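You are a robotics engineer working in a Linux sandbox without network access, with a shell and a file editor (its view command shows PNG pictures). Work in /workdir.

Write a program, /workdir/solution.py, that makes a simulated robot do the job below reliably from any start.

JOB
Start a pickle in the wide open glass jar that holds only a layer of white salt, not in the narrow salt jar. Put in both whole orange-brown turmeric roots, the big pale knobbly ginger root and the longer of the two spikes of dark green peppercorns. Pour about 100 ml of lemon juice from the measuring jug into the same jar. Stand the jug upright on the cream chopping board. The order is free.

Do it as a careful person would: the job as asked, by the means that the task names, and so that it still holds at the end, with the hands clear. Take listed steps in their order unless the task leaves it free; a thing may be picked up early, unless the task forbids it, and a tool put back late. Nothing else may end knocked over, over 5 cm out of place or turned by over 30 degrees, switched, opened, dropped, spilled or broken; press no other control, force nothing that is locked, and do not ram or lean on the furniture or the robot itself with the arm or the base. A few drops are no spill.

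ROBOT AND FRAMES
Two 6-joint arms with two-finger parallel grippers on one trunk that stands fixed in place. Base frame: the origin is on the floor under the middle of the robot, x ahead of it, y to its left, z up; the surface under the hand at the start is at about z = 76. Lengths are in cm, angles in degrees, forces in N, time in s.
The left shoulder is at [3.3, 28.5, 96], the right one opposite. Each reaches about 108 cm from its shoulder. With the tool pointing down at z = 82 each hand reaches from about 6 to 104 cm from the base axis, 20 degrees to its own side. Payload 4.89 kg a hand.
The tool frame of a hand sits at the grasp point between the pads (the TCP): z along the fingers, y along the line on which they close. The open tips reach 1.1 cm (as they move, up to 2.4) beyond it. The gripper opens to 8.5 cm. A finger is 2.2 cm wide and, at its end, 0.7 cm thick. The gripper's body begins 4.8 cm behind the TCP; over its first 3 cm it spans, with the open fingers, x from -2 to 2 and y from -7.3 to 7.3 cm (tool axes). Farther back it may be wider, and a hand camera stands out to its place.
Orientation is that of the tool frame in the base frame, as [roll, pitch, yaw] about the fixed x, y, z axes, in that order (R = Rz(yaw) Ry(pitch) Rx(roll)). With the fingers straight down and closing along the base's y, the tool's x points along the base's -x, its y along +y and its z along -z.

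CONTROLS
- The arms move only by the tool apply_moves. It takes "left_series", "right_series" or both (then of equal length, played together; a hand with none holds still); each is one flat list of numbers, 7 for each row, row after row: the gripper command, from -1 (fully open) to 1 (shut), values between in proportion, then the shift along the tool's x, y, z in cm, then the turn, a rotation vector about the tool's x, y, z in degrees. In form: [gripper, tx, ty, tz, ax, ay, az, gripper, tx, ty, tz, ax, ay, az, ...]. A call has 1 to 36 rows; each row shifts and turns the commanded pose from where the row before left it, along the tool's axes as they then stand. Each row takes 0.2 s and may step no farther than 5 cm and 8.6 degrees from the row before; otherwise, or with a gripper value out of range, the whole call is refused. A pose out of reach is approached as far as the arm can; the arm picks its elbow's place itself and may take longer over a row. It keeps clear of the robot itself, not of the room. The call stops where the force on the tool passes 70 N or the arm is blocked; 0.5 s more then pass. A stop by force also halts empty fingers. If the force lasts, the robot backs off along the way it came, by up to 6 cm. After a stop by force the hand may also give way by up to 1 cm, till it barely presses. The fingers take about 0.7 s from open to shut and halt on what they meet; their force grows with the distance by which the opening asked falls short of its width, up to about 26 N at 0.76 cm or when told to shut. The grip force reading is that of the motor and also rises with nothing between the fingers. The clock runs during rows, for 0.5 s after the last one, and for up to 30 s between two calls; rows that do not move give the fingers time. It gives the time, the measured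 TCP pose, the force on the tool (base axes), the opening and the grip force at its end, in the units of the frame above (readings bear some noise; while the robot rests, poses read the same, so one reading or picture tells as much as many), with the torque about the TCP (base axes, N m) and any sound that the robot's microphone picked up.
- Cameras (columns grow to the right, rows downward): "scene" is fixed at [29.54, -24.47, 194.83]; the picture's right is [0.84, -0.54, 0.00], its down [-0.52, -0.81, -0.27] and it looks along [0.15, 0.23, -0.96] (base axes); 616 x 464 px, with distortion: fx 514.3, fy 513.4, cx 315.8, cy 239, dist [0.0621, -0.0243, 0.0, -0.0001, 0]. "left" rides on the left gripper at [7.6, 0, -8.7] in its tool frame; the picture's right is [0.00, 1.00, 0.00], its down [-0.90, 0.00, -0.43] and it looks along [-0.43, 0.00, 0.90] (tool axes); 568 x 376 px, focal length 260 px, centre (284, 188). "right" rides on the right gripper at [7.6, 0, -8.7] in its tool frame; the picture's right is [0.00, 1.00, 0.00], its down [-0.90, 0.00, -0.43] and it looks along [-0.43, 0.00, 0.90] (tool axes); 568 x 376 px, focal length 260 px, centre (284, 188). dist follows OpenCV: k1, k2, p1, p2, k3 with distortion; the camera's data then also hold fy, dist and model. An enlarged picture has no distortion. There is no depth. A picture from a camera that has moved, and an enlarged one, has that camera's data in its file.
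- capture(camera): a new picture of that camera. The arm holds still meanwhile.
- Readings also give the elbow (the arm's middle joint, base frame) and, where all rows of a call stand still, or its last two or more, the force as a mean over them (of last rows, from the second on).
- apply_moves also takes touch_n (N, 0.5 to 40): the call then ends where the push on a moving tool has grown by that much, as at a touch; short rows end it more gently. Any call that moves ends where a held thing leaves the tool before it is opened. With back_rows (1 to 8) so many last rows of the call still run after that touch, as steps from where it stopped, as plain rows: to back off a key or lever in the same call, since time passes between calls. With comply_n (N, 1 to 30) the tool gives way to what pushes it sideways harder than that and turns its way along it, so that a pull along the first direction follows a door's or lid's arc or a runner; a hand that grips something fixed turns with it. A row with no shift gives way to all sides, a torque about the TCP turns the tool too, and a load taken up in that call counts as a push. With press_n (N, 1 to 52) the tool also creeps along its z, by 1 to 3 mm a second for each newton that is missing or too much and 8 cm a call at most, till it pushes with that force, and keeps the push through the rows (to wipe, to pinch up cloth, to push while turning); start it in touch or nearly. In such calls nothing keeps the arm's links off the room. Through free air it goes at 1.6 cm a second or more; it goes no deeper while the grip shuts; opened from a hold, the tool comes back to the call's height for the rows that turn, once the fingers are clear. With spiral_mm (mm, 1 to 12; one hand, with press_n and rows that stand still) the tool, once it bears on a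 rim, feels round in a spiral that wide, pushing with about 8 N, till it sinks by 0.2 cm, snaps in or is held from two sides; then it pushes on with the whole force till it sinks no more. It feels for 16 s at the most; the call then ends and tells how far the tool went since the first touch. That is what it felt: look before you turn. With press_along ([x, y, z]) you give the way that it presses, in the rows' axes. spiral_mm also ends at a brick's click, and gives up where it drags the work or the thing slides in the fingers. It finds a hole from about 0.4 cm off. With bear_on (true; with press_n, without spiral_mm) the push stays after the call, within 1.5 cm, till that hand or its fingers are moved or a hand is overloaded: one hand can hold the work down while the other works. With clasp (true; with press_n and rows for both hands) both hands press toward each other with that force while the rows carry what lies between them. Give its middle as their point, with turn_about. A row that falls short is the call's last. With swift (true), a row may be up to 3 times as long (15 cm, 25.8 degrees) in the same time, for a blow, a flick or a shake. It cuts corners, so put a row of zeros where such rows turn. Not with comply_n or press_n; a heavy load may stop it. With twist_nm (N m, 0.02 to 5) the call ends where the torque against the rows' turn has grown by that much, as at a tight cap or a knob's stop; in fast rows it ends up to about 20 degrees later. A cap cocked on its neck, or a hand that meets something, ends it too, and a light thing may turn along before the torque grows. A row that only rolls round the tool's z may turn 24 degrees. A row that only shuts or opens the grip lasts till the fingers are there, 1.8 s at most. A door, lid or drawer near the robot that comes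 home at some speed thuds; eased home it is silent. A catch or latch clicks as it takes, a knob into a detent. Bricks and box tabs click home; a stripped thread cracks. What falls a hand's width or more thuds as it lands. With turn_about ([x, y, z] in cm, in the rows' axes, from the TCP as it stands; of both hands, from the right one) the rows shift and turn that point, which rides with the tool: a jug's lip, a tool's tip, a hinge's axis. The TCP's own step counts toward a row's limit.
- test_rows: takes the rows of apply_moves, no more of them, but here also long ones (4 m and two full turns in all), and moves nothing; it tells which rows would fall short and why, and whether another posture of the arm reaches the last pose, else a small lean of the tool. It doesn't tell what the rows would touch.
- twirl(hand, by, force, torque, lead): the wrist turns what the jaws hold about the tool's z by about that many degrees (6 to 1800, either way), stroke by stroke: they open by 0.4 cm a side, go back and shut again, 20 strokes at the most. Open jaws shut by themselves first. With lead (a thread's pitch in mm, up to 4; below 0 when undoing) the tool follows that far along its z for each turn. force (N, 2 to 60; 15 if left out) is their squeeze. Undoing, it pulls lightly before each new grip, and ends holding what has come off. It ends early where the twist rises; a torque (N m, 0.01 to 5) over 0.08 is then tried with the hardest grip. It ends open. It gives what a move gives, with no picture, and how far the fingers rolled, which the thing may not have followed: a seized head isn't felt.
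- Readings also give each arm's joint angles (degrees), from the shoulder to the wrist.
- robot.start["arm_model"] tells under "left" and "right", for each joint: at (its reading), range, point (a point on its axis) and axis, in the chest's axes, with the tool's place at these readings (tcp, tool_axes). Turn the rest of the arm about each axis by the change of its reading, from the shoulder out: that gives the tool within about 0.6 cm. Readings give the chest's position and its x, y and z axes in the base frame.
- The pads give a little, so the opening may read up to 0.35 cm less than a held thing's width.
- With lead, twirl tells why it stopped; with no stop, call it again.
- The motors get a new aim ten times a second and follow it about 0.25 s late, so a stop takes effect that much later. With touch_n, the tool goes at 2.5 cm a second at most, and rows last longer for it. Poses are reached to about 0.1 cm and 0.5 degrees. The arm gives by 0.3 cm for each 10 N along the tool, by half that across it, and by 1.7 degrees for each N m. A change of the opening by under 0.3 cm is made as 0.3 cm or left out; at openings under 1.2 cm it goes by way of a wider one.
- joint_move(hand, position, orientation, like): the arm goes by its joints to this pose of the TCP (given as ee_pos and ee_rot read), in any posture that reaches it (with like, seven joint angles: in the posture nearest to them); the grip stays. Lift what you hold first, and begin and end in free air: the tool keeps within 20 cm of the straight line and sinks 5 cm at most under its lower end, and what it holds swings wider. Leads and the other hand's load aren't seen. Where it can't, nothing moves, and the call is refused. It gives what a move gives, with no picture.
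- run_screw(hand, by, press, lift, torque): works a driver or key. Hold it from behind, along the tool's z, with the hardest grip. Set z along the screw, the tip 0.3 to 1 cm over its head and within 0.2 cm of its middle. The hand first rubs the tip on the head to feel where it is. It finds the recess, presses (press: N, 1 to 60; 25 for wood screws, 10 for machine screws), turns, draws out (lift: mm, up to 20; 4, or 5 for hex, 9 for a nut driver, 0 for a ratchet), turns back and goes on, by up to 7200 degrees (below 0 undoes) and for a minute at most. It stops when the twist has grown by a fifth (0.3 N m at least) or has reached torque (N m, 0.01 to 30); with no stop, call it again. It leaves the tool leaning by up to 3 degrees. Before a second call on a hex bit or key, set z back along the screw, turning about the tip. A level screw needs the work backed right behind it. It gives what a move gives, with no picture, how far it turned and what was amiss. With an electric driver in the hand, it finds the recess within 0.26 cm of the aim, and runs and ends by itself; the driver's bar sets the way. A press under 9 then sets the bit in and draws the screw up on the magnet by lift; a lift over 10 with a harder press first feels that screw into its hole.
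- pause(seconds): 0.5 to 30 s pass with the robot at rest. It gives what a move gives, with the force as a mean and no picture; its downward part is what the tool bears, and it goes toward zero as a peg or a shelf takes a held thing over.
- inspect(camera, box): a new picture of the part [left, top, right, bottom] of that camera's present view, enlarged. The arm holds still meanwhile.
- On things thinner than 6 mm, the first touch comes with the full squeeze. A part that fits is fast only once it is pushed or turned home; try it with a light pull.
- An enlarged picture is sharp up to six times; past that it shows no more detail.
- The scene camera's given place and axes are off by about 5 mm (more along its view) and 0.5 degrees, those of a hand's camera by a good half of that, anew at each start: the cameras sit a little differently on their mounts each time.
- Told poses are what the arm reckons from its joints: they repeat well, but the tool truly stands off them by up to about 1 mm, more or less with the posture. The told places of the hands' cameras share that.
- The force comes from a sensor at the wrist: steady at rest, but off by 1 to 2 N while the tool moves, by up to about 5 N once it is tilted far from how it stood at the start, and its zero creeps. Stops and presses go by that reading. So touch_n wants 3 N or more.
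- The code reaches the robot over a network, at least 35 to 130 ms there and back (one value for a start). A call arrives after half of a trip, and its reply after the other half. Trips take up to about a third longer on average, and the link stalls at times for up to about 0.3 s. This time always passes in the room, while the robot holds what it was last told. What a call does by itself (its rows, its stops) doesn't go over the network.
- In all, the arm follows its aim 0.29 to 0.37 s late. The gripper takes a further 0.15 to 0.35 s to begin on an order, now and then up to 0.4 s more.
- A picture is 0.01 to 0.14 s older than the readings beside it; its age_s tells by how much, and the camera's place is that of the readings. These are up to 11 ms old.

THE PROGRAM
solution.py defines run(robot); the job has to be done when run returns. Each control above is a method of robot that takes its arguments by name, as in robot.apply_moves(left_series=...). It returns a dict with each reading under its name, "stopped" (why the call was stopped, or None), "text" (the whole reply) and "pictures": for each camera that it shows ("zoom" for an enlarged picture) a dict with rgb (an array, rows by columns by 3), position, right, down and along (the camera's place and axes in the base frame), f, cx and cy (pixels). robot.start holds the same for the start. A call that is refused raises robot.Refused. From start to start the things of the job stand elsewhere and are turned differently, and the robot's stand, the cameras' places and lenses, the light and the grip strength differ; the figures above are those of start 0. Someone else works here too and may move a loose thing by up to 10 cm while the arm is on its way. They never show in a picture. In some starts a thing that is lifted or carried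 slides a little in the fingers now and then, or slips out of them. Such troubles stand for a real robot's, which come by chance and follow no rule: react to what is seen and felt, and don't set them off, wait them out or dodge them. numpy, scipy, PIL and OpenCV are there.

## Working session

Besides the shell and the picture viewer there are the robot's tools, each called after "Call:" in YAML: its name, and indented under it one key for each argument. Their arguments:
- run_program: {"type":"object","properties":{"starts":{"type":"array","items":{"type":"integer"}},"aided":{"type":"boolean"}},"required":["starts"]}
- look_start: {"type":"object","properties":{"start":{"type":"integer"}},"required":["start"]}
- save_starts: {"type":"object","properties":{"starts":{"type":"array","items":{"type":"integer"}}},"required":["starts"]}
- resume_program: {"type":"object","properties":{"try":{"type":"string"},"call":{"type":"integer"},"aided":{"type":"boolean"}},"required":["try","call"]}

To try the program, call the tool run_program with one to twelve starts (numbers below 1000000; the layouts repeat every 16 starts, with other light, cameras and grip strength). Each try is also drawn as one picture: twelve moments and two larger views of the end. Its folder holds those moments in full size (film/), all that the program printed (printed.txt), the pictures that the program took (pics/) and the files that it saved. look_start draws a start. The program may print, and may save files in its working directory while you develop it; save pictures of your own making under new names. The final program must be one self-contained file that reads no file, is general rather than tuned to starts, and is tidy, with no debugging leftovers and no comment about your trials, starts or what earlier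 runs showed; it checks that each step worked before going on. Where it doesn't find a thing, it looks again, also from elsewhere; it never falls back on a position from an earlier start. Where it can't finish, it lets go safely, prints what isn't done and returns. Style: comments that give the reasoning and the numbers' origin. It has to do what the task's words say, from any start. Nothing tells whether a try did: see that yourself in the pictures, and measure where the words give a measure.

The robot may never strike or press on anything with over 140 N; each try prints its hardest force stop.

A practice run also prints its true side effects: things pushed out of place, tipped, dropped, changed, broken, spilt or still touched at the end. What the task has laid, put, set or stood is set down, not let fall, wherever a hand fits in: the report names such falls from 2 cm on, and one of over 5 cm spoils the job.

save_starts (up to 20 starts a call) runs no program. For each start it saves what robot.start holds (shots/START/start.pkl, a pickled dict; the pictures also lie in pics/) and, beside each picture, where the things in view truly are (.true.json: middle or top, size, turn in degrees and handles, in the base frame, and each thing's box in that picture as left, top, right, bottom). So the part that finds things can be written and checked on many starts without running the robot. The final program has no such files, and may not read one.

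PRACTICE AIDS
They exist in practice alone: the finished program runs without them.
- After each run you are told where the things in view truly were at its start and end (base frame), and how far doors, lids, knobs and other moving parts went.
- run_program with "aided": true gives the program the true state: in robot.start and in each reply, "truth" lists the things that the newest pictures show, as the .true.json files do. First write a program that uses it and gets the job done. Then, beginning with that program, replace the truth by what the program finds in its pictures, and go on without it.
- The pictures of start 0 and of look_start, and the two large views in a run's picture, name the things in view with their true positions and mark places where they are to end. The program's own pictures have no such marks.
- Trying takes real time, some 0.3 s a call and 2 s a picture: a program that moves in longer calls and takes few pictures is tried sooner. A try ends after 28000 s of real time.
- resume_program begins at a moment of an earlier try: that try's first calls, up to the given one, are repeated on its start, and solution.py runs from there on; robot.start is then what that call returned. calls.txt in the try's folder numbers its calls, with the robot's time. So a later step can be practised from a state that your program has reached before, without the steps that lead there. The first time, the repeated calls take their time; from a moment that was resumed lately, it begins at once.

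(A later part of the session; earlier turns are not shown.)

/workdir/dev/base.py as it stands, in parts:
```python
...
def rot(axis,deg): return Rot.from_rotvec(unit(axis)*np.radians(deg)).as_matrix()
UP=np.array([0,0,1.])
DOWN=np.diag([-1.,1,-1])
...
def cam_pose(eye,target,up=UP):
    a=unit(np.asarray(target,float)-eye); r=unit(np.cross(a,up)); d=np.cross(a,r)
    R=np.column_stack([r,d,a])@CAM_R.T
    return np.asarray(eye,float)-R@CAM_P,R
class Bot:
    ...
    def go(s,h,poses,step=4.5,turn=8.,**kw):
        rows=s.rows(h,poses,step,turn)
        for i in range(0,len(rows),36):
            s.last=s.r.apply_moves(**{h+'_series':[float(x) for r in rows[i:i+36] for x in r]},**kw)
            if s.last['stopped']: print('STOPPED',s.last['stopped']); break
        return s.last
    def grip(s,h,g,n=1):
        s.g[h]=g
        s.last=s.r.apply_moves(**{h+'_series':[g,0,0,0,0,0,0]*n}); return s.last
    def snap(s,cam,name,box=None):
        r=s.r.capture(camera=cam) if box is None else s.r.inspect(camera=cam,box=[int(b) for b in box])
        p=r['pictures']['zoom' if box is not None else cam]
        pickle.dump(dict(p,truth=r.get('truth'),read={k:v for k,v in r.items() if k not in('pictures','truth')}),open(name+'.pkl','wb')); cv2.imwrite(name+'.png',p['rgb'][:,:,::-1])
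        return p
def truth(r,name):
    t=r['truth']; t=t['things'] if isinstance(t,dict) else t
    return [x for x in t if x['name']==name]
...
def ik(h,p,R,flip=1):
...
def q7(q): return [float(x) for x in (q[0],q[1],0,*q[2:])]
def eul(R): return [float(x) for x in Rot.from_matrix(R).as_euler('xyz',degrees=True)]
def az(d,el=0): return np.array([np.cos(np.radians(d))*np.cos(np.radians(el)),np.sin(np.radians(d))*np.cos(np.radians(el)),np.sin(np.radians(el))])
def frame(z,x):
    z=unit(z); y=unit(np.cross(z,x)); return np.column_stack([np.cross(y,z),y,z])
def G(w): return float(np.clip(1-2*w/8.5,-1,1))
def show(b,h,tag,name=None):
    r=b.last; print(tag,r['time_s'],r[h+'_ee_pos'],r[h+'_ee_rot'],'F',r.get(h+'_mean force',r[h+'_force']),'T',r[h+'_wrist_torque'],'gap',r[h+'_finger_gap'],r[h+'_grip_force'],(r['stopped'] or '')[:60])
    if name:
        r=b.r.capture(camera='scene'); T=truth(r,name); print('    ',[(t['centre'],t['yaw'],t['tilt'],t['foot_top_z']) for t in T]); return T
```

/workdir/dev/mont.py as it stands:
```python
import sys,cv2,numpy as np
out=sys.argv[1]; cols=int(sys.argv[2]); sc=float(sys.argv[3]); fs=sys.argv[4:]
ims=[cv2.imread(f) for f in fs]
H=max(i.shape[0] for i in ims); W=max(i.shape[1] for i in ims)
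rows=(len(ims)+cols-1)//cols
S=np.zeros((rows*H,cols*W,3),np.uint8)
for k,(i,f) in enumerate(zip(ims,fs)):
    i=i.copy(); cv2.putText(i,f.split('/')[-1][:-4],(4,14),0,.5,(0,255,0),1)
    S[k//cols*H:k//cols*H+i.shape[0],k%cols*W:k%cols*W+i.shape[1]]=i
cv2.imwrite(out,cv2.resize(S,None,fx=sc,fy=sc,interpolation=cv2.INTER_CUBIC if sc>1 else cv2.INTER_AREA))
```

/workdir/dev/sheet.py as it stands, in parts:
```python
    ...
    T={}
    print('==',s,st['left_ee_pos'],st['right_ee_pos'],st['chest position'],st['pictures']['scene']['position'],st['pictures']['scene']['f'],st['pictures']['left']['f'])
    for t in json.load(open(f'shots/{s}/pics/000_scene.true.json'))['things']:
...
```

```bash
cd /workdir/runs/005_start0; cut -c1-200 printed.txt; python3 ../../dev/mont.py ../../v/a.png 3 1 radial_at.png radial_lift.png deep_lift.png tilt45_lift.png tilt75_at.png tilt75_lift.png
```

```text
===== radial [ 26.49468189   7.31592003 127.13976855 134.45568858  90.
  37.49468189]
at 9.2 [38.82, -10.62, 86.55] [180.0, -0.1, 169.0] F [-0.89, -0.32, 0.02] T [-0.03, -0.14, 0.01] gap 6.05 0.1 
shut 11.2 [38.81, -10.65, 86.55] [180.0, -0.1, 169.0] F [-0.83, -0.48, -0.07] T [0.04, -0.08, 0.02] gap 3.97 26.1 
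     [([39.8, -5.8, 81.8], -101.0, 0, [76.0, 87.6])]
lift 12.8 [38.81, -10.69, 88.47] [-179.6, 0.1, 169.0] F [0.3, 0.1, -4.8] T [-0.26, 0.08, 0.0] gap 3.97 25.8 
     [([39.8, -5.9, 83.7], -101.0, 0, [77.8, 89.6])]
wait 16.6 [38.81, -10.69, 88.47] [-179.6, 0.1, 169.0] F [0.17, -0.04, -4.86] T [-0.25, 0.05, 0.0] gap 3.97 25.6 
     [([39.8, -5.9, 83.7], -101.0, 0, [77.8, 89.6])]
wait 20.2 [38.81, -10.69, 88.47] [-179.6, 0.1, 169.0] F [0.19, -0.06, -4.86] T [-0.2, 0.06, 0.01] gap 3.97 25.4 
     [([39.8, -5.9, 83.7], -101.0, 0, [77.8, 89.6])]
down 21.8 [38.9, -10.65, 86.55] [179.7, 0.0, 169.0] F [-0.9, -0.5, -2.4] T [-0.24, -0.04, 0.02] gap 3.97 25.8 
     [([39.8, -5.8, 81.8], -101.0, 0, [76.0, 87.6])]
end 24.6 [38.89, -10.66, 99.94] [179.9, 0.1, 169.0] F [0.0, -0.2, -0.7] T [0.02, 0.02, 0.0] gap 6.05 0.0 
     [([39.9, -5.8, 81.8], -101.0, 0, [76.0, 87.6])]
===== deep [ 25.09969292  10.25093699 130.41923388 140.67017087  90.
 126.09969292]
at 31.7 [38.73, -11.83, 83.39] [-180.0, 0.1, 79.1] F [-0.38, -0.23, 0.54] T [0.03, -0.08, 0.03] gap 5.04 0.0 
shut 33.1 [38.71, -11.86, 83.38] [-180.0, 0.1, 79.0] F [-0.17, -0.18, 0.66] T [-0.02, 0.03, 0.0] gap 2.21 25.8 
     [([39.9, -5.8, 81.8], -101.0, 0, [76.0, 87.6])]
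lift 34.7 [38.66, -11.86, 85.33] [-179.9, 0.3, 79.1] F [0.0, 0.0, -2.8] T [-0.07, 0.07, 0.03] gap 2.21 25.9 
     [([39.9, -5.8, 82.6], -101.0, 10, [75.6, 89.6])]
wait 38.4 [38.67, -11.85, 85.33] [-180.0, 0.3, 79.1] F [-0.47, -0.46, -2.58] T [-0.02, 0.06, 0.04] gap 2.21 25.6 
     [([39.9, -5.8, 82.6], -101.0, 10, [75.6, 89.6])]
wait 42.1 [38.67, -11.85, 85.34] [-180.0, 0.2, 79.1] F [-0.39, -0.3, -2.48] T [-0.04, 0.05, 0.04] gap 2.21 25.6 
     [([39.9, -5.8, 82.6], -101.0, 10, [75.6, 89.6])]
down 43.9 [38.75, -11.87, 83.37] [179.9, -0.5, 79.1] F [-1.2, -1.4, 1.9] T [-0.09, 0.01, 0.09] gap 2.21 26.4 
     [([40.0, -5.8, 81.8], -101.0, 0, [76.0, 87.6])]
end 47.1 [38.74, -11.87, 99.85] [-179.9, 0.1, 79.0] F [-0.4, 0.3, -0.5] T [-0.04, -0.05, 0.02] gap 5.04 0.1 
     [([40.0, -5.8, 81.8], -101.0, 0, [76.0, 87.6])]
===== tilt45 [ -0.82051437  15.13797637 152.56112172 177.72162182  45.89494295
 104.24821449]
at 53.1 [38.74, -12.13, 83.34] [-179.7, -45.0, 78.7] F [0.6, 0.71, 1.48] T [-0.18, 0.09, 0.05] gap 5.04 0.1 
shut 54.6 [38.75, -12.13, 83.33] [-179.7, -45.0, 78.7] F [0.71, 0.64, 1.47] T [-0.19, 0.1, 0.06] gap 2.16 25.7 
     [([40.0, -5.8, 81.8], -101.0, 0, [76.0, 87.6])]
lift 56.3 [38.74, -12.33, 85.36] [179.9, -44.9, 79.0] F [0.7, 0.8, -3.5] T [-0.4, 0.14, 0.05] gap 2.16 25.7 
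     [([40.0, -6.0, 83.2], -101.0, 5, [76.8, 89.6])]
wait 60.1 [38.73, -12.33, 85.36] [179.9, -44.9, 79.0] F [0.67, 0.54, -3.59] T [-0.37, 0.15, 0.06] gap 2.16 25.9 
     [([40.0, -6.0, 82.8], -101.0, 9, [76.0, 89.6])]
wait 63.8 [38.73, -12.33, 85.36] [179.9, -44.9, 79.0] F [0.69, 0.56, -3.58] T [-0.35, 0.14, 0.05] gap 2.16 25.8 
     [([40.0, -6.1, 82.6], -101.0, 11, [75.6, 89.6])]
down 65.5 [38.74, -12.3, 83.55] [179.9, -45.7, 79.0] F [0.8, -0.8, 2.0] T [-0.01, 0.09, 0.08] gap 2.16 25.4 
     [([40.1, -5.9, 81.9], -101.0, 1, [76.0, 87.8])]
end 68.9 [37.77, -17.56, 99.85] [-179.6, -44.3, 78.7] F [1.0, 1.6, 0.7] T [-0.22, 0.11, 0.06] gap 5.04 0.0 
     [([40.1, -6.0, 81.8], -101.0, 0, [76.0, 87.6])]
===== tilt75 [-13.43723213  40.45708424 156.44305964 187.88222304  15.19222666
  80.6611639 ]
at 74.8 [38.94, -12.01, 83.01] [179.9, -75.0, 79.3] F [1.18, 0.82, 2.17] T [-0.32, 0.12, 0.15] gap 5.04 0.1 
shut 76.2 [38.94, -12.02, 83.01] [-180.0, -75.0, 79.2] F [1.23, 0.73, 2.41] T [-0.36, 0.08, 0.09] gap 2.16 25.6 
     [([40.1, -6.0, 81.8], -101.0, 0, [76.0, 87.6])]
lift 77.8 [38.91, -12.09, 85.0] [-179.8, -75.2, 78.5] F [1.1, 1.0, -2.3] T [-0.52, 0.15, 0.11] gap 2.16 25.7 
     [([40.1, -6.1, 83.8], -101.0, 0, [78.0, 89.6])]
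wait 81.6 [38.93, -12.09, 85.0] [-179.8, -75.2, 78.5] F [1.48, 1.03, -2.11] T [-0.53, 0.17, 0.15] gap 2.16 25.4 
     [([40.1, -6.1, 83.8], -101.0, 0, [78.0, 89.6])]
wait 85.2 [38.93, -12.09, 85.0] [-179.8, -75.2, 78.5] F [1.53, 1.03, -2.14] T [-0.55, 0.16, 0.12] gap 2.16 26.4 
     [([40.1, -6.1, 83.8], -101.0, 0, [78.0, 89.6])]
down 87.0 [38.95, -12.09, 83.02] [179.5, -75.2, 79.6] F [1.7, 0.3, -0.1] T [-0.53, 0.21, 0.2] gap 2.16 25.7 
     [([40.1, -6.1, 81.8], -101.0, 0, [76.0, 87.6])]
end 90.5 [37.28, -19.71, 100.06] [179.9, -75.1, 78.9] F [1.1, 1.2, 1.8] T [-0.26, 0.09, 0.1] gap 5.0 0.1 
     [([40.1, -6.1, 81.8], -100.0, 0, [76.0, 87.6])]
```

View /workdir/v/a.png

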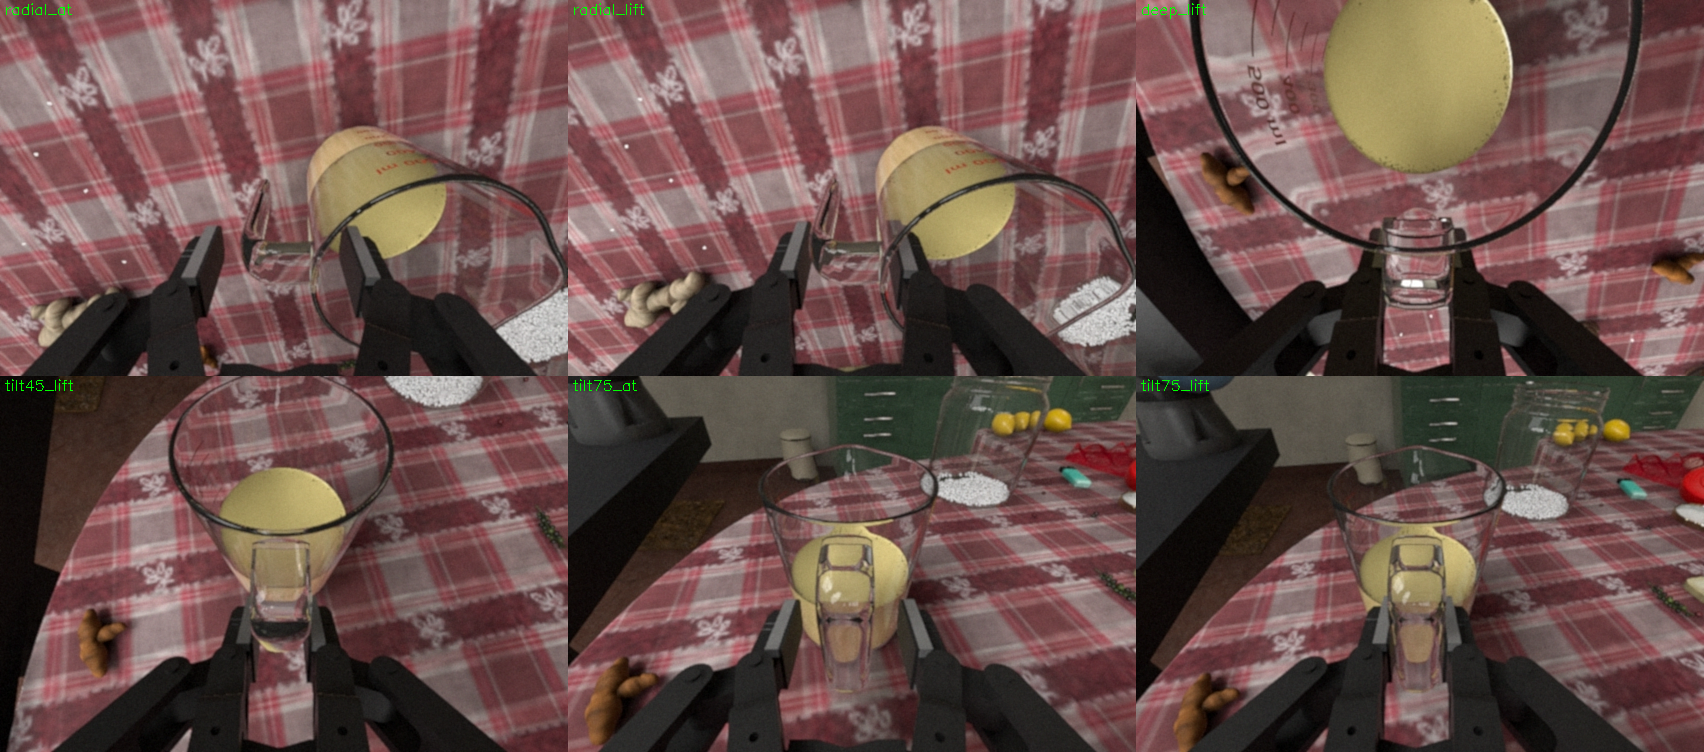

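```bash
cd /workdir; cat > dev/e5.py <<'E'
def run(robot):
    b=Bot(robot); N='measuring jug'
    J=truth(robot.start,N)[0]; jar=np.array(truth(robot.start,'wide jar')[0]['centre']); jar[2]=91.2
    h='left'; o='right'
    b.go(o,[([35,-45,115],DOWN)])
    e=az(J['yaw']); A=np.array(J['centre'])-1.36*e; A[2]=0; t=np.cross(UP,e)
    P=A+6.3*e+86.5*UP; R=frame(-UP,-t); w=6
    b.g[h]=G(w)
    b.go(h,[(P+15*UP,R),(P,R)],step=3); b.last=robot.pause(seconds=2); show(b,h,'at')
    b.grip(h,1); show(b,h,'shut',N)
    b.go(h,[(P+6*UP,R)],step=1)
    s=az(153); 
    def pose(th,back,high):
        R=rot(np.cross(UP,s),th)@frame(-UP,np.cross(UP,s))
        lip=jar-back*s+high*UP
        return lip-R@np.array([0,11.9,-1.1]),R
    print(ik(h,P,R),ik(h,*pose(0,9,4)),ik(h,*pose(60,2,3)))
    p0,R0=pose(0,9,4)
    b.go(h,[(P+20*UP,R),(p0+12*UP,R0),(p0,R0)],step=2,turn=4)
    tgt=jar-9*s+0*UP
    p,Q=cam_pose(tgt+33*az(-117),tgt,-UP); print(ik(o,p,Q))
    b.last=robot.joint_move(hand=o,position=list(p),orientation=eul(Q),like=q7(ik(o,p,Q)))
    def meas(tag):
        b.last=robot.pause(seconds=2); show(b,h,tag,N); b.snap(o,'side'+tag,[134,88,434,288]); b.snap(h,'own'+tag)
    meas('0')
    b.go(h,[pose(20,7,4),pose(35,2.5,4),pose(42,2,3.3)],step=1,turn=3); meas('42')
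    for th in (46,48,50,52,54,56,58):
        b.go(h,[pose(th,2,3)],turn=1); b.snap(o,f'flow{th}',[134,88,434,288]); b.snap(h,f'oflow{th}'); print(b.last['text'].count('heard'))
        for k in range(2):
            b.last=robot.pause(seconds=1); show(b,h,f'  {th}')
        meas(str(th))
    b.go(h,[pose(42,2,3.3),pose(35,2.5,4),pose(20,7,4),pose(0,9,4)],step=1,turn=3); meas('end')
    b.go(o,[(p+[-10,-20,20],Q)])
    b.go(h,[(p0+12*UP,R0),(P+20*UP,R),(P+1*UP,R)],step=2,turn=4); b.go(h,[(P,R)],step=.5); b.grip(h,G(6)); b.go(h,[(P+15*UP,R)])
E
cat dev/base.py dev/e5.py > solution.py
```

```text
(no output)
```

Call:
run_program:
  starts: [0]
  aided: true

```text
start 0: the program ran to its end; ended at 112 s after 91 calls; force stops 0; side effects: none; picture: runs/006_start0/film.png
truly, at the start (base frame, cm): turmeric root middle [25.2, -8.9, 76.8], turned 32.0 degrees; wide jar middle [61.4, 14.3, 83.6], turned 82.0 degrees; turmeric root middle [59.3, -24.4, 76.8], turned -99.0 degrees; ginger root middle [50.5, -33.6, 77.4], turned 96.0 degrees; green pepper spike middle [76.7, -8.7, 77.4], turned -60.0 degrees; measuring jug middle [39.8, -5.8, 81.8], turned -101.0 degrees; chopping board top [79.8, -12.8, 76.8], turned 88.0 degrees; orange lid middle [68.0, -44.0, 88.9], turned 90.0 degrees; small pickle jar middle [68.0, -44.0, 82.9], turned 90.0 degrees; big pickle jar middle [75.0, -58.0, 86.2], turned 90.0 degrees
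truly, at the end (base frame, cm): turmeric root middle [25.2, -8.9, 76.8], turned 32.0 degrees; wide jar middle [61.4, 14.3, 83.6], turned 83.0 degrees; turmeric root middle [59.3, -24.4, 76.8], turned -99.0 degrees; ginger root middle [50.5, -33.6, 77.4], turned 96.0 degrees; green pepper spike middle [76.7, -8.7, 77.4], turned -60.0 degrees; measuring jug middle [39.8, -5.9, 81.8], turned -101.0 degrees; chopping board top [79.8, -12.8, 76.8], turned 88.0 degrees; orange lid middle [68.0, -44.0, 88.9], turned 90.0 degrees; green pepper spike middle [64.5, -7.2, 76.5], turned 90.0 degrees; small pickle jar middle [68.0, -44.0, 82.9], turned 90.0 degrees; peppercorn middle [66.2, 5.9, 76.3], turned 90.0 degrees
truly, parts that move: lighter button slides from 0 (shut) to 4 (open) mm: -0 at the start, -0 to -0 on the way, -0 at the end
32.2, 0.1, -116.8] F [1.81, 0.43, -5.9] T [-0.1, -0.04, -0.18] gap 3.97 25.7 
  48 46.2 [71.06, 9.34, 102.3] [-132.2, 0.1, -116.8] F [1.78, 0.46, -5.94] T [-0.04, 0.03, -0.17] gap 3.97 25.6 
48 48.8 [71.06, 9.34, 102.31] [-132.2, 0.1, -116.8] F [1.78, 0.44, -5.92] T [-0.06, -0.01, -0.17] gap 3.97 26.2 
     [([71.2, 9.3, 95.5], -27.0, 48, [86.5, 104.6])]
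0
  50 52.9 [70.7, 9.53, 102.63] [-129.7, 0.1, -117.2] F [1.98, 1.0, -5.81] T [-0.1, -0.04, -0.21] gap 3.97 25.8 
  50 54.5 [70.7, 9.53, 102.63] [-129.7, 0.1, -117.2] F [1.97, 1.01, -5.83] T [-0.14, -0.04, -0.25] gap 3.97 25.8 
50 57.1 [70.7, 9.53, 102.63] [-129.7, 0.1, -117.2] F [1.98, 1.0, -5.81] T [-0.13, -0.02, -0.24] gap 3.97 25.4 
     [([71.1, 9.3, 95.9], -28.0, 51, [86.8, 104.9])]
0
  52 60.2 [70.42, 9.59, 102.9] [-128.2, 0.0, -117.1] F [2.48, 0.79, -6.3] T [-0.08, -0.07, -0.2] gap 3.97 25.5 
  52 61.8 [70.42, 9.59, 102.9] [-128.2, 0.0, -117.1] F [2.5, 0.77, -6.25] T [-0.09, -0.01, -0.24] gap 3.97 26.0 
52 64.4 [70.42, 9.59, 102.9] [-128.2, 0.0, -117.1] F [2.54, 0.72, -6.25] T [-0.08, 0.01, -0.24] gap 3.97 25.2 
     [([71.0, 9.3, 96.2], -27.0, 52, [87.2, 105.2])]
0
  54 67.9 [70.25, 9.83, 103.21] [-126.0, 0.2, -117.0] F [1.85, 0.7, -6.37] T [-0.12, -0.12, -0.22] gap 3.97 25.6 
  54 69.4 [70.25, 9.83, 103.21] [-126.0, 0.2, -117.0] F [1.85, 0.75, -6.32] T [-0.13, -0.16, -0.19] gap 3.97 26.2 
54 72.0 [70.25, 9.83, 103.21] [-126.0, 0.2, -117.0] F [1.89, 0.75, -6.26] T [-0.15, -0.14, -0.24] gap 3.97 26.2 
     [([71.0, 9.4, 96.5], -27.0, 54, [87.5, 105.5])]
0
  56 75.5 [69.96, 9.98, 103.45] [-123.9, -0.1, -117.0] F [1.66, 0.66, -5.5] T [-0.09, -0.08, -0.21] gap 3.97 25.6 
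  56 77.1 [69.96, 9.98, 103.45] [-123.9, -0.1, -117.0] F [1.67, 0.69, -5.39] T [-0.07, -0.06, -0.2] gap 3.97 25.6 
56 79.7 [69.96, 9.98, 103.45] [-123.9, -0.1, -117.0] F [1.66, 0.75, -5.31] T [-0.08, -0.08, -0.22] gap 3.97 26.2 
     [([71.0, 9.5, 96.8], -27.0, 56, [87.8, 105.8])]
0
  58 82.8 [69.62, 10.06, 103.75] [-121.8, -0.3, -117.0] F [2.05, 0.32, -5.81] T [-0.08, -0.1, -0.19] gap 3.97 25.9 
  58 84.4 [69.62, 10.06, 103.75] [-121.8, -0.3, -117.0] F [2.04, 0.33, -5.68] T [-0.05, -0.1, -0.16] gap 3.97 25.5 
58 87.0 [69.62, 10.06, 103.75] [-121.8, -0.3, -117.0] F [2.01, 0.28, -5.68] T [-0.08, -0.12, -0.18] gap 3.97 25.9 
     [([70.8, 9.4, 97.1], -27.0, 59, [88.2, 106.1])]
end 95.9 [80.01, 5.01, 94.1] [-179.9, 0.3, -116.9] F [0.84, -0.83, -2.98] T [0.1, -0.06, -0.01] gap 3.97 25.9 
     [([75.7, 7.2, 89.4], -27.0, 1, [83.5, 95.3])]
```

```bash
cd /workdir/runs/006_start0; cut -c1-170 printed.txt; python3 ../../dev/mont.py ../../v/a.png 3 1 side0.png side46.png flow52.png side52.png side58.png sideend.png own0.png oflow52.png ownend.png
```

```text
at 8.7 [38.86, -10.63, 86.41] [179.8, -0.1, 169.1] F [0.55, -0.51, -0.48] T [0.12, 0.05, 0.01] gap 6.05 0.1 
shut 10.7 [38.86, -10.63, 86.42] [179.8, -0.1, 169.1] F [0.59, -0.49, -0.5] T [0.11, 0.04, -0.01] gap 3.97 25.7 
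     [([39.8, -5.8, 81.8], -101.0, 0, [76.0, 87.6])]
[ 45.56315066  26.64902085  99.79319165 126.4422125   90.
  34.56315066] [17.36570314 50.5747601  46.29748404 96.87224414 90.         80.36570314] [ 10.87769006  21.44702291 114.28955302 194.73128105  76.08480297
  81.77607215]
[-1.83377134e-01  2.80295597e+01  1.27412976e+02  1.98849012e+02
  3.63385425e+01 -4.04187489e+01]
0 26.4 [80.09, 4.69, 94.19] [-179.7, 0.2, -117.4] F [0.78, -0.79, -4.42] T [0.01, -0.13, 0.01] gap 3.97 25.8 
     [([75.8, 6.9, 89.5], -28.0, 1, [83.6, 95.4])]
42 33.3 [71.74, 9.04, 101.65] [-138.1, -0.2, -117.1] F [1.98, 0.3, -5.61] T [-0.04, 0.02, -0.12] gap 3.97 26.3 
     [([71.3, 9.2, 94.9], -27.0, 42, [86.0, 103.8])]
0
  46 37.1 [71.24, 9.32, 101.99] [-134.2, -0.2, -116.8] F [1.5, 0.87, -5.85] T [-0.06, -0.06, -0.12] gap 3.97 26.1 
  46 38.6 [71.24, 9.32, 101.99] [-134.2, -0.2, -116.8] F [1.45, 0.87, -5.85] T [-0.13, -0.07, -0.18] gap 3.97 26.1 
46 41.2 [71.24, 9.32, 101.99] [-134.2, -0.2, -116.8] F [1.44, 0.87, -5.82] T [-0.09, -0.07, -0.14] gap 3.97 25.6 
     [([71.2, 9.3, 95.2], -27.0, 46, [86.2, 104.2])]
0
  48 44.6 [71.06, 9.34, 102.31] [-132.2, 0.1, -116.8] F [1.81, 0.43, -5.9] T [-0.1, -0.04, -0.18] gap 3.97 25.7 
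  48 46.2 [71.06, 9.34, 102.3] [-132.2, 0.1, -116.8] F [1.78, 0.46, -5.94] T [-0.04, 0.03, -0.17] gap 3.97 25.6 
48 48.8 [71.06, 9.34, 102.31] [-132.2, 0.1, -116.8] F [1.78, 0.44, -5.92] T [-0.06, -0.01, -0.17] gap 3.97 26.2 
     [([71.2, 9.3, 95.5], -27.0, 48, [86.5, 104.6])]
0
  50 52.9 [70.7, 9.53, 102.63] [-129.7, 0.1, -117.2] F [1.98, 1.0, -5.81] T [-0.1, -0.04, -0.21] gap 3.97 25.8 
  50 54.5 [70.7, 9.53, 102.63] [-129.7, 0.1, -117.2] F [1.97, 1.01, -5.83] T [-0.14, -0.04, -0.25] gap 3.97 25.8 
50 57.1 [70.7, 9.53, 102.63] [-129.7, 0.1, -117.2] F [1.98, 1.0, -5.81] T [-0.13, -0.02, -0.24] gap 3.97 25.4 
     [([71.1, 9.3, 95.9], -28.0, 51, [86.8, 104.9])]
0
  52 60.2 [70.42, 9.59, 102.9] [-128.2, 0.0, -117.1] F [2.48, 0.79, -6.3] T [-0.08, -0.07, -0.2] gap 3.97 25.5 
  52 61.8 [70.42, 9.59, 102.9] [-128.2, 0.0, -117.1] F [2.5, 0.77, -6.25] T [-0.09, -0.01, -0.24] gap 3.97 26.0 
52 64.4 [70.42, 9.59, 102.9] [-128.2, 0.0, -117.1] F [2.54, 0.72, -6.25] T [-0.08, 0.01, -0.24] gap 3.97 25.2 
     [([71.0, 9.3, 96.2], -27.0, 52, [87.2, 105.2])]
0
  54 67.9 [70.25, 9.83, 103.21] [-126.0, 0.2, -117.0] F [1.85, 0.7, -6.37] T [-0.12, -0.12, -0.22] gap 3.97 25.6 
  54 69.4 [70.25, 9.83, 103.21] [-126.0, 0.2, -117.0] F [1.85, 0.75, -6.32] T [-0.13, -0.16, -0.19] gap 3.97 26.2 
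54 72.0 [70.25, 9.83, 103.21] [-126.0, 0.2, -117.0] F [1.89, 0.75, -6.26] T [-0.15, -0.14, -0.24] gap 3.97 26.2 
     [([71.0, 9.4, 96.5], -27.0, 54, [87.5, 105.5])]
0
  56 75.5 [69.96, 9.98, 103.45] [-123.9, -0.1, -117.0] F [1.66, 0.66, -5.5] T [-0.09, -0.08, -0.21] gap 3.97 25.6 
  56 77.1 [69.96, 9.98, 103.45] [-123.9, -0.1, -117.0] F [1.67, 0.69, -5.39] T [-0.07, -0.06, -0.2] gap 3.97 25.6 
56 79.7 [69.96, 9.98, 103.45] [-123.9, -0.1, -117.0] F [1.66, 0.75, -5.31] T [-0.08, -0.08, -0.22] gap 3.97 26.2 
     [([71.0, 9.5, 96.8], -27.0, 56, [87.8, 105.8])]
0
  58 82.8 [69.62, 10.06, 103.75] [-121.8, -0.3, -117.0] F [2.05, 0.32, -5.81] T [-0.08, -0.1, -0.19] gap 3.97 25.9 
  58 84.4 [69.62, 10.06, 103.75] [-121.8, -0.3, -117.0] F [2.04, 0.33, -5.68] T [-0.05, -0.1, -0.16] gap 3.97 25.5 
58 87.0 [69.62, 10.06, 103.75] [-121.8, -0.3, -117.0] F [2.01, 0.28, -5.68] T [-0.08, -0.12, -0.18] gap 3.97 25.9 
     [([70.8, 9.4, 97.1], -27.0, 59, [88.2, 106.1])]
end 95.9 [80.01, 5.01, 94.1] [-179.9, 0.3, -116.9] F [0.84, -0.83, -2.98] T [0.1, -0.06, -0.01] gap 3.97 25.9 
     [([75.7, 7.2, 89.4], -27.0, 1, [83.5, 95.3])]
```

View /workdir/v/a.png

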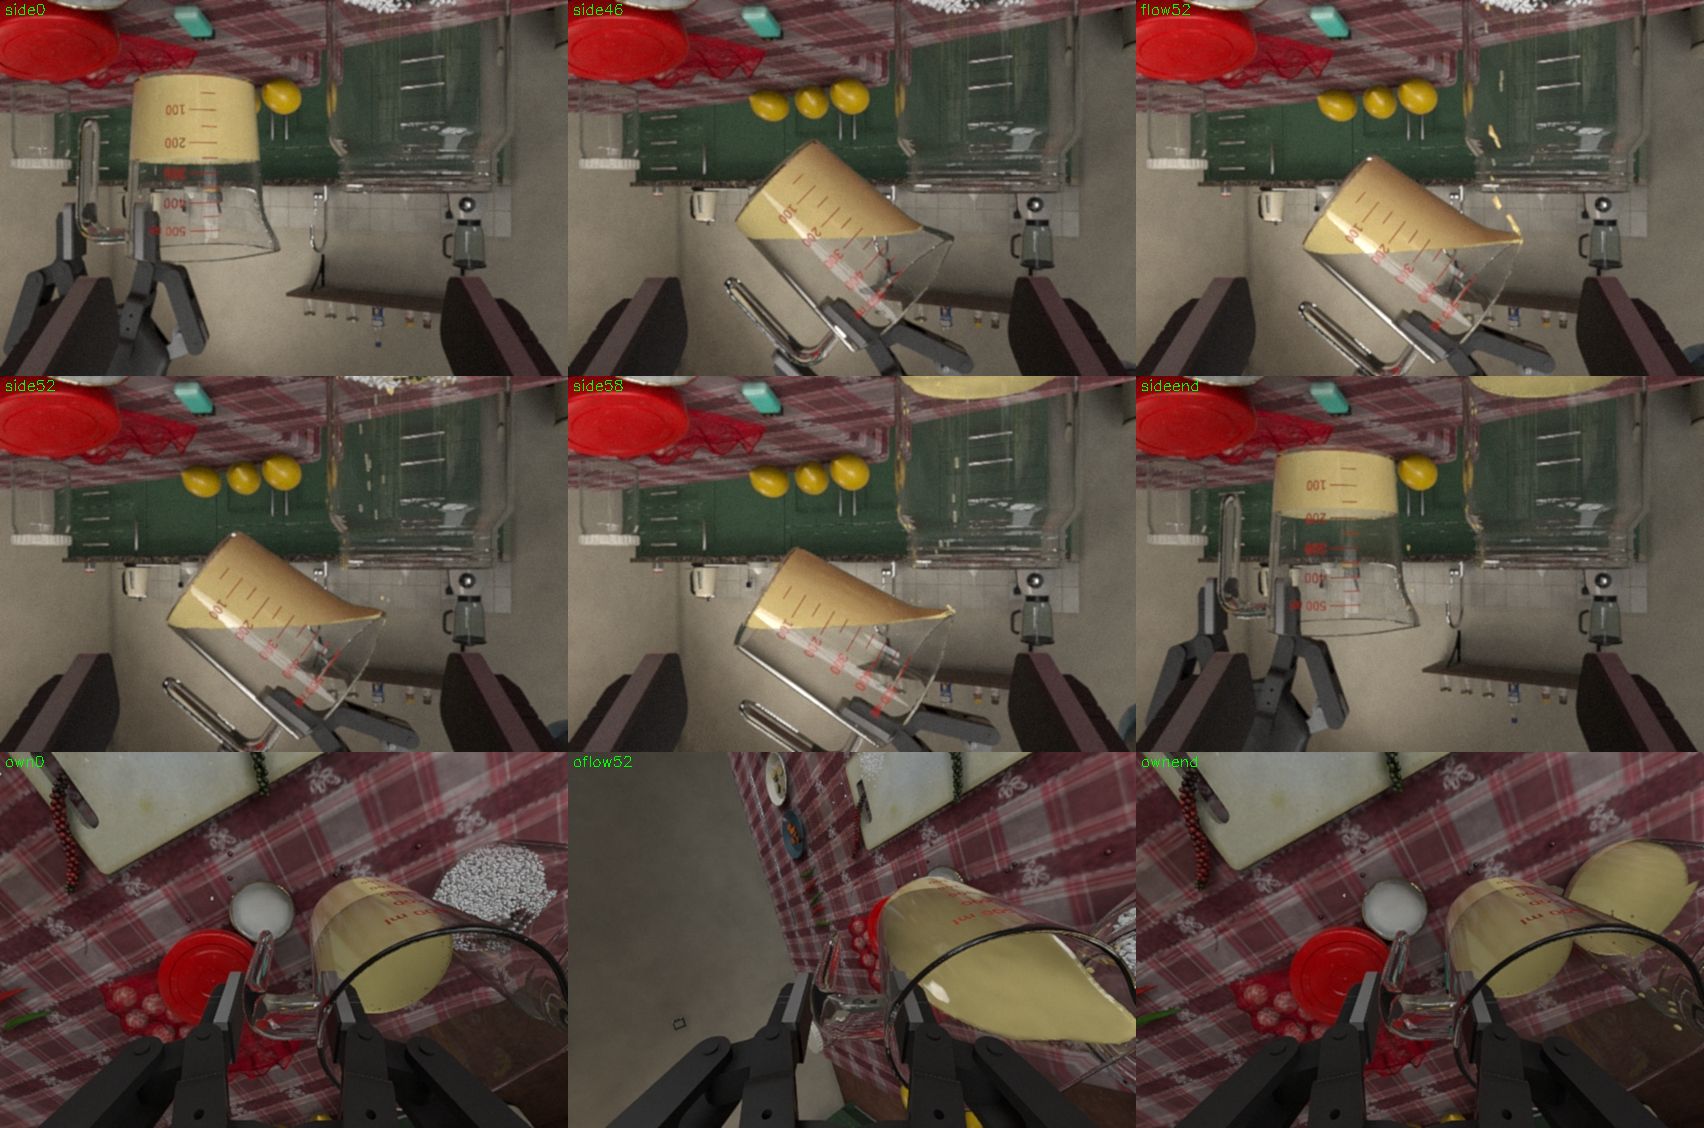

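Call:
save_starts:
  starts: [16,17,18,19,20,21,22,23,24,25,26,27,28,29,30,31,32,33,34,35]

```text
shots/16: start.pkl, pics/000_scene.true.json, pics/000_right.true.json, pics/000_left.true.json
shots/17: start.pkl, pics/000_scene.true.json, pics/000_right.true.json, pics/000_left.true.json
shots/18: start.pkl, pics/000_scene.true.json, pics/000_right.true.json, pics/000_left.true.json
shots/19: start.pkl, pics/000_scene.true.json, pics/000_right.true.json, pics/000_left.true.json
shots/20: start.pkl, pics/000_scene.true.json, pics/000_right.true.json, pics/000_left.true.json
shots/21: start.pkl, pics/000_scene.true.json, pics/000_right.true.json, pics/000_left.true.json
shots/22: start.pkl, pics/000_scene.true.json, pics/000_right.true.json, pics/000_left.true.json
shots/23: start.pkl, pics/000_scene.true.json, pics/000_right.true.json, pics/000_left.true.json
shots/24: start.pkl, pics/000_scene.true.json, pics/000_right.true.json, pics/000_left.true.json
shots/25: start.pkl, pics/000_scene.true.json, pics/000_right.true.json, pics/000_left.true.json
shots/26: start.pkl, pics/000_scene.true.json, pics/000_right.true.json, pics/000_left.true.json
shots/27: start.pkl, pics/000_scene.true.json, pics/000_right.true.json, pics/000_left.true.json
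shots/28: start.pkl, pics/000_scene.true.json, pics/000_right.true.json, pics/000_left.true.json
shots/29: start.pkl, pics/000_scene.true.json, pics/000_right.true.json, pics/000_left.true.json
shots/30: start.pkl, pics/000_scene.true.json, pics/000_right.true.json, pics/000_left.true.json
shots/31: start.pkl, pics/000_scene.true.json, pics/000_right.true.json, pics/000_left.true.json
shots/32: start.pkl, pics/000_scene.true.json, pics/000_right.true.json, pics/000_left.true.json
shots/33: start.pkl, pics/000_scene.true.json, pics/000_right.true.json, pics/000_left.true.json
shots/34: start.pkl, pics/000_scene.true.json, pics/000_right.true.json, pics/000_left.true.json
shots/35: start.pkl, pics/000_scene.true.json, pics/000_right.true.json, pics/000_left.true.json
```

Call:
save_starts:
  starts: [36,37,38,39,40,41,42,43,44,45,46,47,48,49,50,51,52,53,54,55]

```text
shots/36: start.pkl, pics/000_scene.true.json, pics/000_right.true.json, pics/000_left.true.json
shots/37: start.pkl, pics/000_scene.true.json, pics/000_right.true.json, pics/000_left.true.json
shots/38: start.pkl, pics/000_scene.true.json, pics/000_right.true.json, pics/000_left.true.json
shots/39: start.pkl, pics/000_scene.true.json, pics/000_right.true.json, pics/000_left.true.json
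shots/40: start.pkl, pics/000_scene.true.json, pics/000_right.true.json, pics/000_left.true.json
shots/41: start.pkl, pics/000_scene.true.json, pics/000_right.true.json, pics/000_left.true.json
shots/42: start.pkl, pics/000_scene.true.json, pics/000_right.true.json, pics/000_left.true.json
shots/43: start.pkl, pics/000_scene.true.json, pics/000_right.true.json, pics/000_left.true.json
shots/44: start.pkl, pics/000_scene.true.json, pics/000_right.true.json, pics/000_left.true.json
shots/45: start.pkl, pics/000_scene.true.json, pics/000_right.true.json, pics/000_left.true.json
shots/46: start.pkl, pics/000_scene.true.json, pics/000_right.true.json, pics/000_left.true.json
shots/47: start.pkl, pics/000_scene.true.json, pics/000_right.true.json, pics/000_left.true.json
shots/48: start.pkl, pics/000_scene.true.json, pics/000_right.true.json, pics/000_left.true.json
shots/49: start.pkl, pics/000_scene.true.json, pics/000_right.true.json, pics/000_left.true.json
shots/50: start.pkl, pics/000_scene.true.json, pics/000_right.true.json, pics/000_left.true.json
shots/51: start.pkl, pics/000_scene.true.json, pics/000_right.true.json, pics/000_left.true.json
shots/52: start.pkl, pics/000_scene.true.json, pics/000_right.true.json, pics/000_left.true.json
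shots/53: start.pkl, pics/000_scene.true.json, pics/000_right.true.json, pics/000_left.true.json
shots/54: start.pkl, pics/000_scene.true.json, pics/000_right.true.json, pics/000_left.true.json
shots/55: start.pkl, pics/000_scene.true.json, pics/000_right.true.json, pics/000_left.true.json
```

```bash
cd /workdir; cat > dev/vis0.py <<'E'
import numpy as np, cv2, pickle, json
def project(pic,P):
    d=np.asarray(P,float)-pic['position']
    z=np.maximum(d@pic['along'],1e-3); x=d@pic['right']/z; y=d@pic['down']/z
    if pic.get('dist') is not None:
        k1,k2,p1,p2,k3=pic['dist']; r2=np.minimum(x*x+y*y,2); k=1+r2*(k1+r2*(k2+r2*k3))
        x,y=x*k+2*p1*x*y+p2*(r2+2*x*x),y*k+p1*(r2+2*y*y)+2*p2*x*y
    return np.stack([pic['f']*x+pic['cx'],pic.get('fy',pic['f'])*y+pic['cy']],-1)
def ray(pic,u,v,z):
    d=pic['along']+pic['right']*(u-pic['cx'])/pic['f']+pic['down']*(v-pic['cy'])/pic['f']
    return pic['position']+d*(z-pic['position'][2])/d[2]
def load(s): return pickle.load(open(f'/workdir/shots/{s}/start.pkl','rb'))
def things(s,c='scene'): return json.load(open(f'/workdir/shots/{s}/pics/000_{c}.true.json'))['things']
E
cat > dev/t.py <<'E'
exec(open('dev/vis0.py').read())
np.set_printoptions(precision=2,suppress=True,linewidth=200)
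print(ray(load(4)['pictures']['scene'],80,237,0), ray(load(7)['pictures']['scene'],45,255,0),ray(load(15)['pictures']['scene'],80,232,0))
for s in (0,16,32,48,1,17,33):
    st=load(s); p=st['pictures']['scene']; print(s,p['position'],p['f'],st['left_ee_pos'],[(t['name'][:4],t.get('centre',[0,0])[:2],t['yaw']) for t in things(s)[:6]])
ims=[]
for s in range(16,56,3)[:12]:
    st=load(s); p=st['pictures']['scene']
    X,Y=np.meshgrid(np.arange(110,15,-.25),np.arange(45,-65,-.25),indexing='ij')
    uv=project(p,np.stack([X,Y,X*0+77],-1)).astype(np.float32)
    m=cv2.remap(p['rgb'],uv[...,0]-.5,uv[...,1]-.5,cv2.INTER_LINEAR)
    m=m[:,:,::-1].copy(); cv2.putText(m,str(s),(5,20),0,.7,(0,255,0),2); ims.append(m)
cv2.imwrite('v/a.png',np.vstack([np.hstack(ims[i:i+4]) for i in (0,4,8)]))
E
python3 dev/t.py
```

```text
[-16.26 -79.6    0.  ] [-29.66 -77.75   0.  ] [-24.31 -81.95   0.  ]
0 [ 29.54 -24.47 194.83] 514.3 [52.75, 18.97, 119.12] [('turm', [25.2, -8.9], 32.0), ('wide', [61.4, 14.3], 82.0), ('turm', [59.3, -24.4], -99.0), ('ging', [50.5, -33.6], 96.0), ('gree', [76.7, -8.7], -60.0), ('meas', [39.8, -5.8], -101.0)]
16 [ 37.31 -12.81 196.97] 479.7 [46.37, 10.14, 116.39] [('turm', [25.2, -8.9], 32.0), ('wide', [61.4, 14.3], 82.0), ('turm', [59.3, -24.4], -99.0), ('ging', [50.5, -33.6], 96.0), ('gree', [76.7, -8.7], -60.0), ('meas', [39.8, -5.8], -101.0)]
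32 [ 58.96   3.57 195.99] 573.7 [38.13, 7.57, 124.86] [('turm', [25.2, -8.9], 32.0), ('wide', [61.4, 14.3], 82.0), ('turm', [59.3, -24.4], -99.0), ('ging', [50.5, -33.6], 96.0), ('gree', [76.7, -8.7], -60.0), ('meas', [39.8, -5.8], -101.0)]
48 [ 70.83  19.51 189.52] 629.7 [45.24, 14.28, 119.19] [('turm', [25.2, -8.9], 32.0), ('wide', [61.4, 14.3], 83.0), ('turm', [59.3, -24.4], -99.0), ('ging', [50.5, -33.6], 96.0), ('gree', [76.7, -8.7], -60.0), ('meas', [39.8, -5.8], -101.0)]
1 [ 85.54  -6.12 189.68] 477.1 [46.68, 8.49, 118.0] [('turm', [52.6, -17.7], 98.0), ('wide', [71.6, 7.2], 53.0), ('turm', [68.4, -43.5], -102.0), ('ging', [62.2, -20.5], -76.0), ('gree', [93.6, -24.3], -156.0), ('meas', [46.2, -3.1], 163.0)]
17 [ 93.92 -32.91 185.63] 413.9 [46.94, 6.26, 116.61] [('turm', [52.6, -17.7], 98.0), ('wide', [71.6, 7.2], 53.0), ('turm', [68.4, -43.5], -102.0), ('ging', [62.2, -20.5], -76.0), ('gree', [93.6, -24.3], -156.0), ('meas', [46.2, -3.1], 163.0)]
33 [ 86.28  -6.14 189.48] 476.1 [46.15, 10.94, 118.69] [('turm', [52.6, -17.7], 98.0), ('wide', [71.6, 7.2], 53.0), ('turm', [68.4, -43.5], -102.0), ('ging', [62.2, -20.5], -76.0), ('gree', [93.6, -24.3], -156.0), ('meas', [46.2, -3.1], 163.0)]
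```

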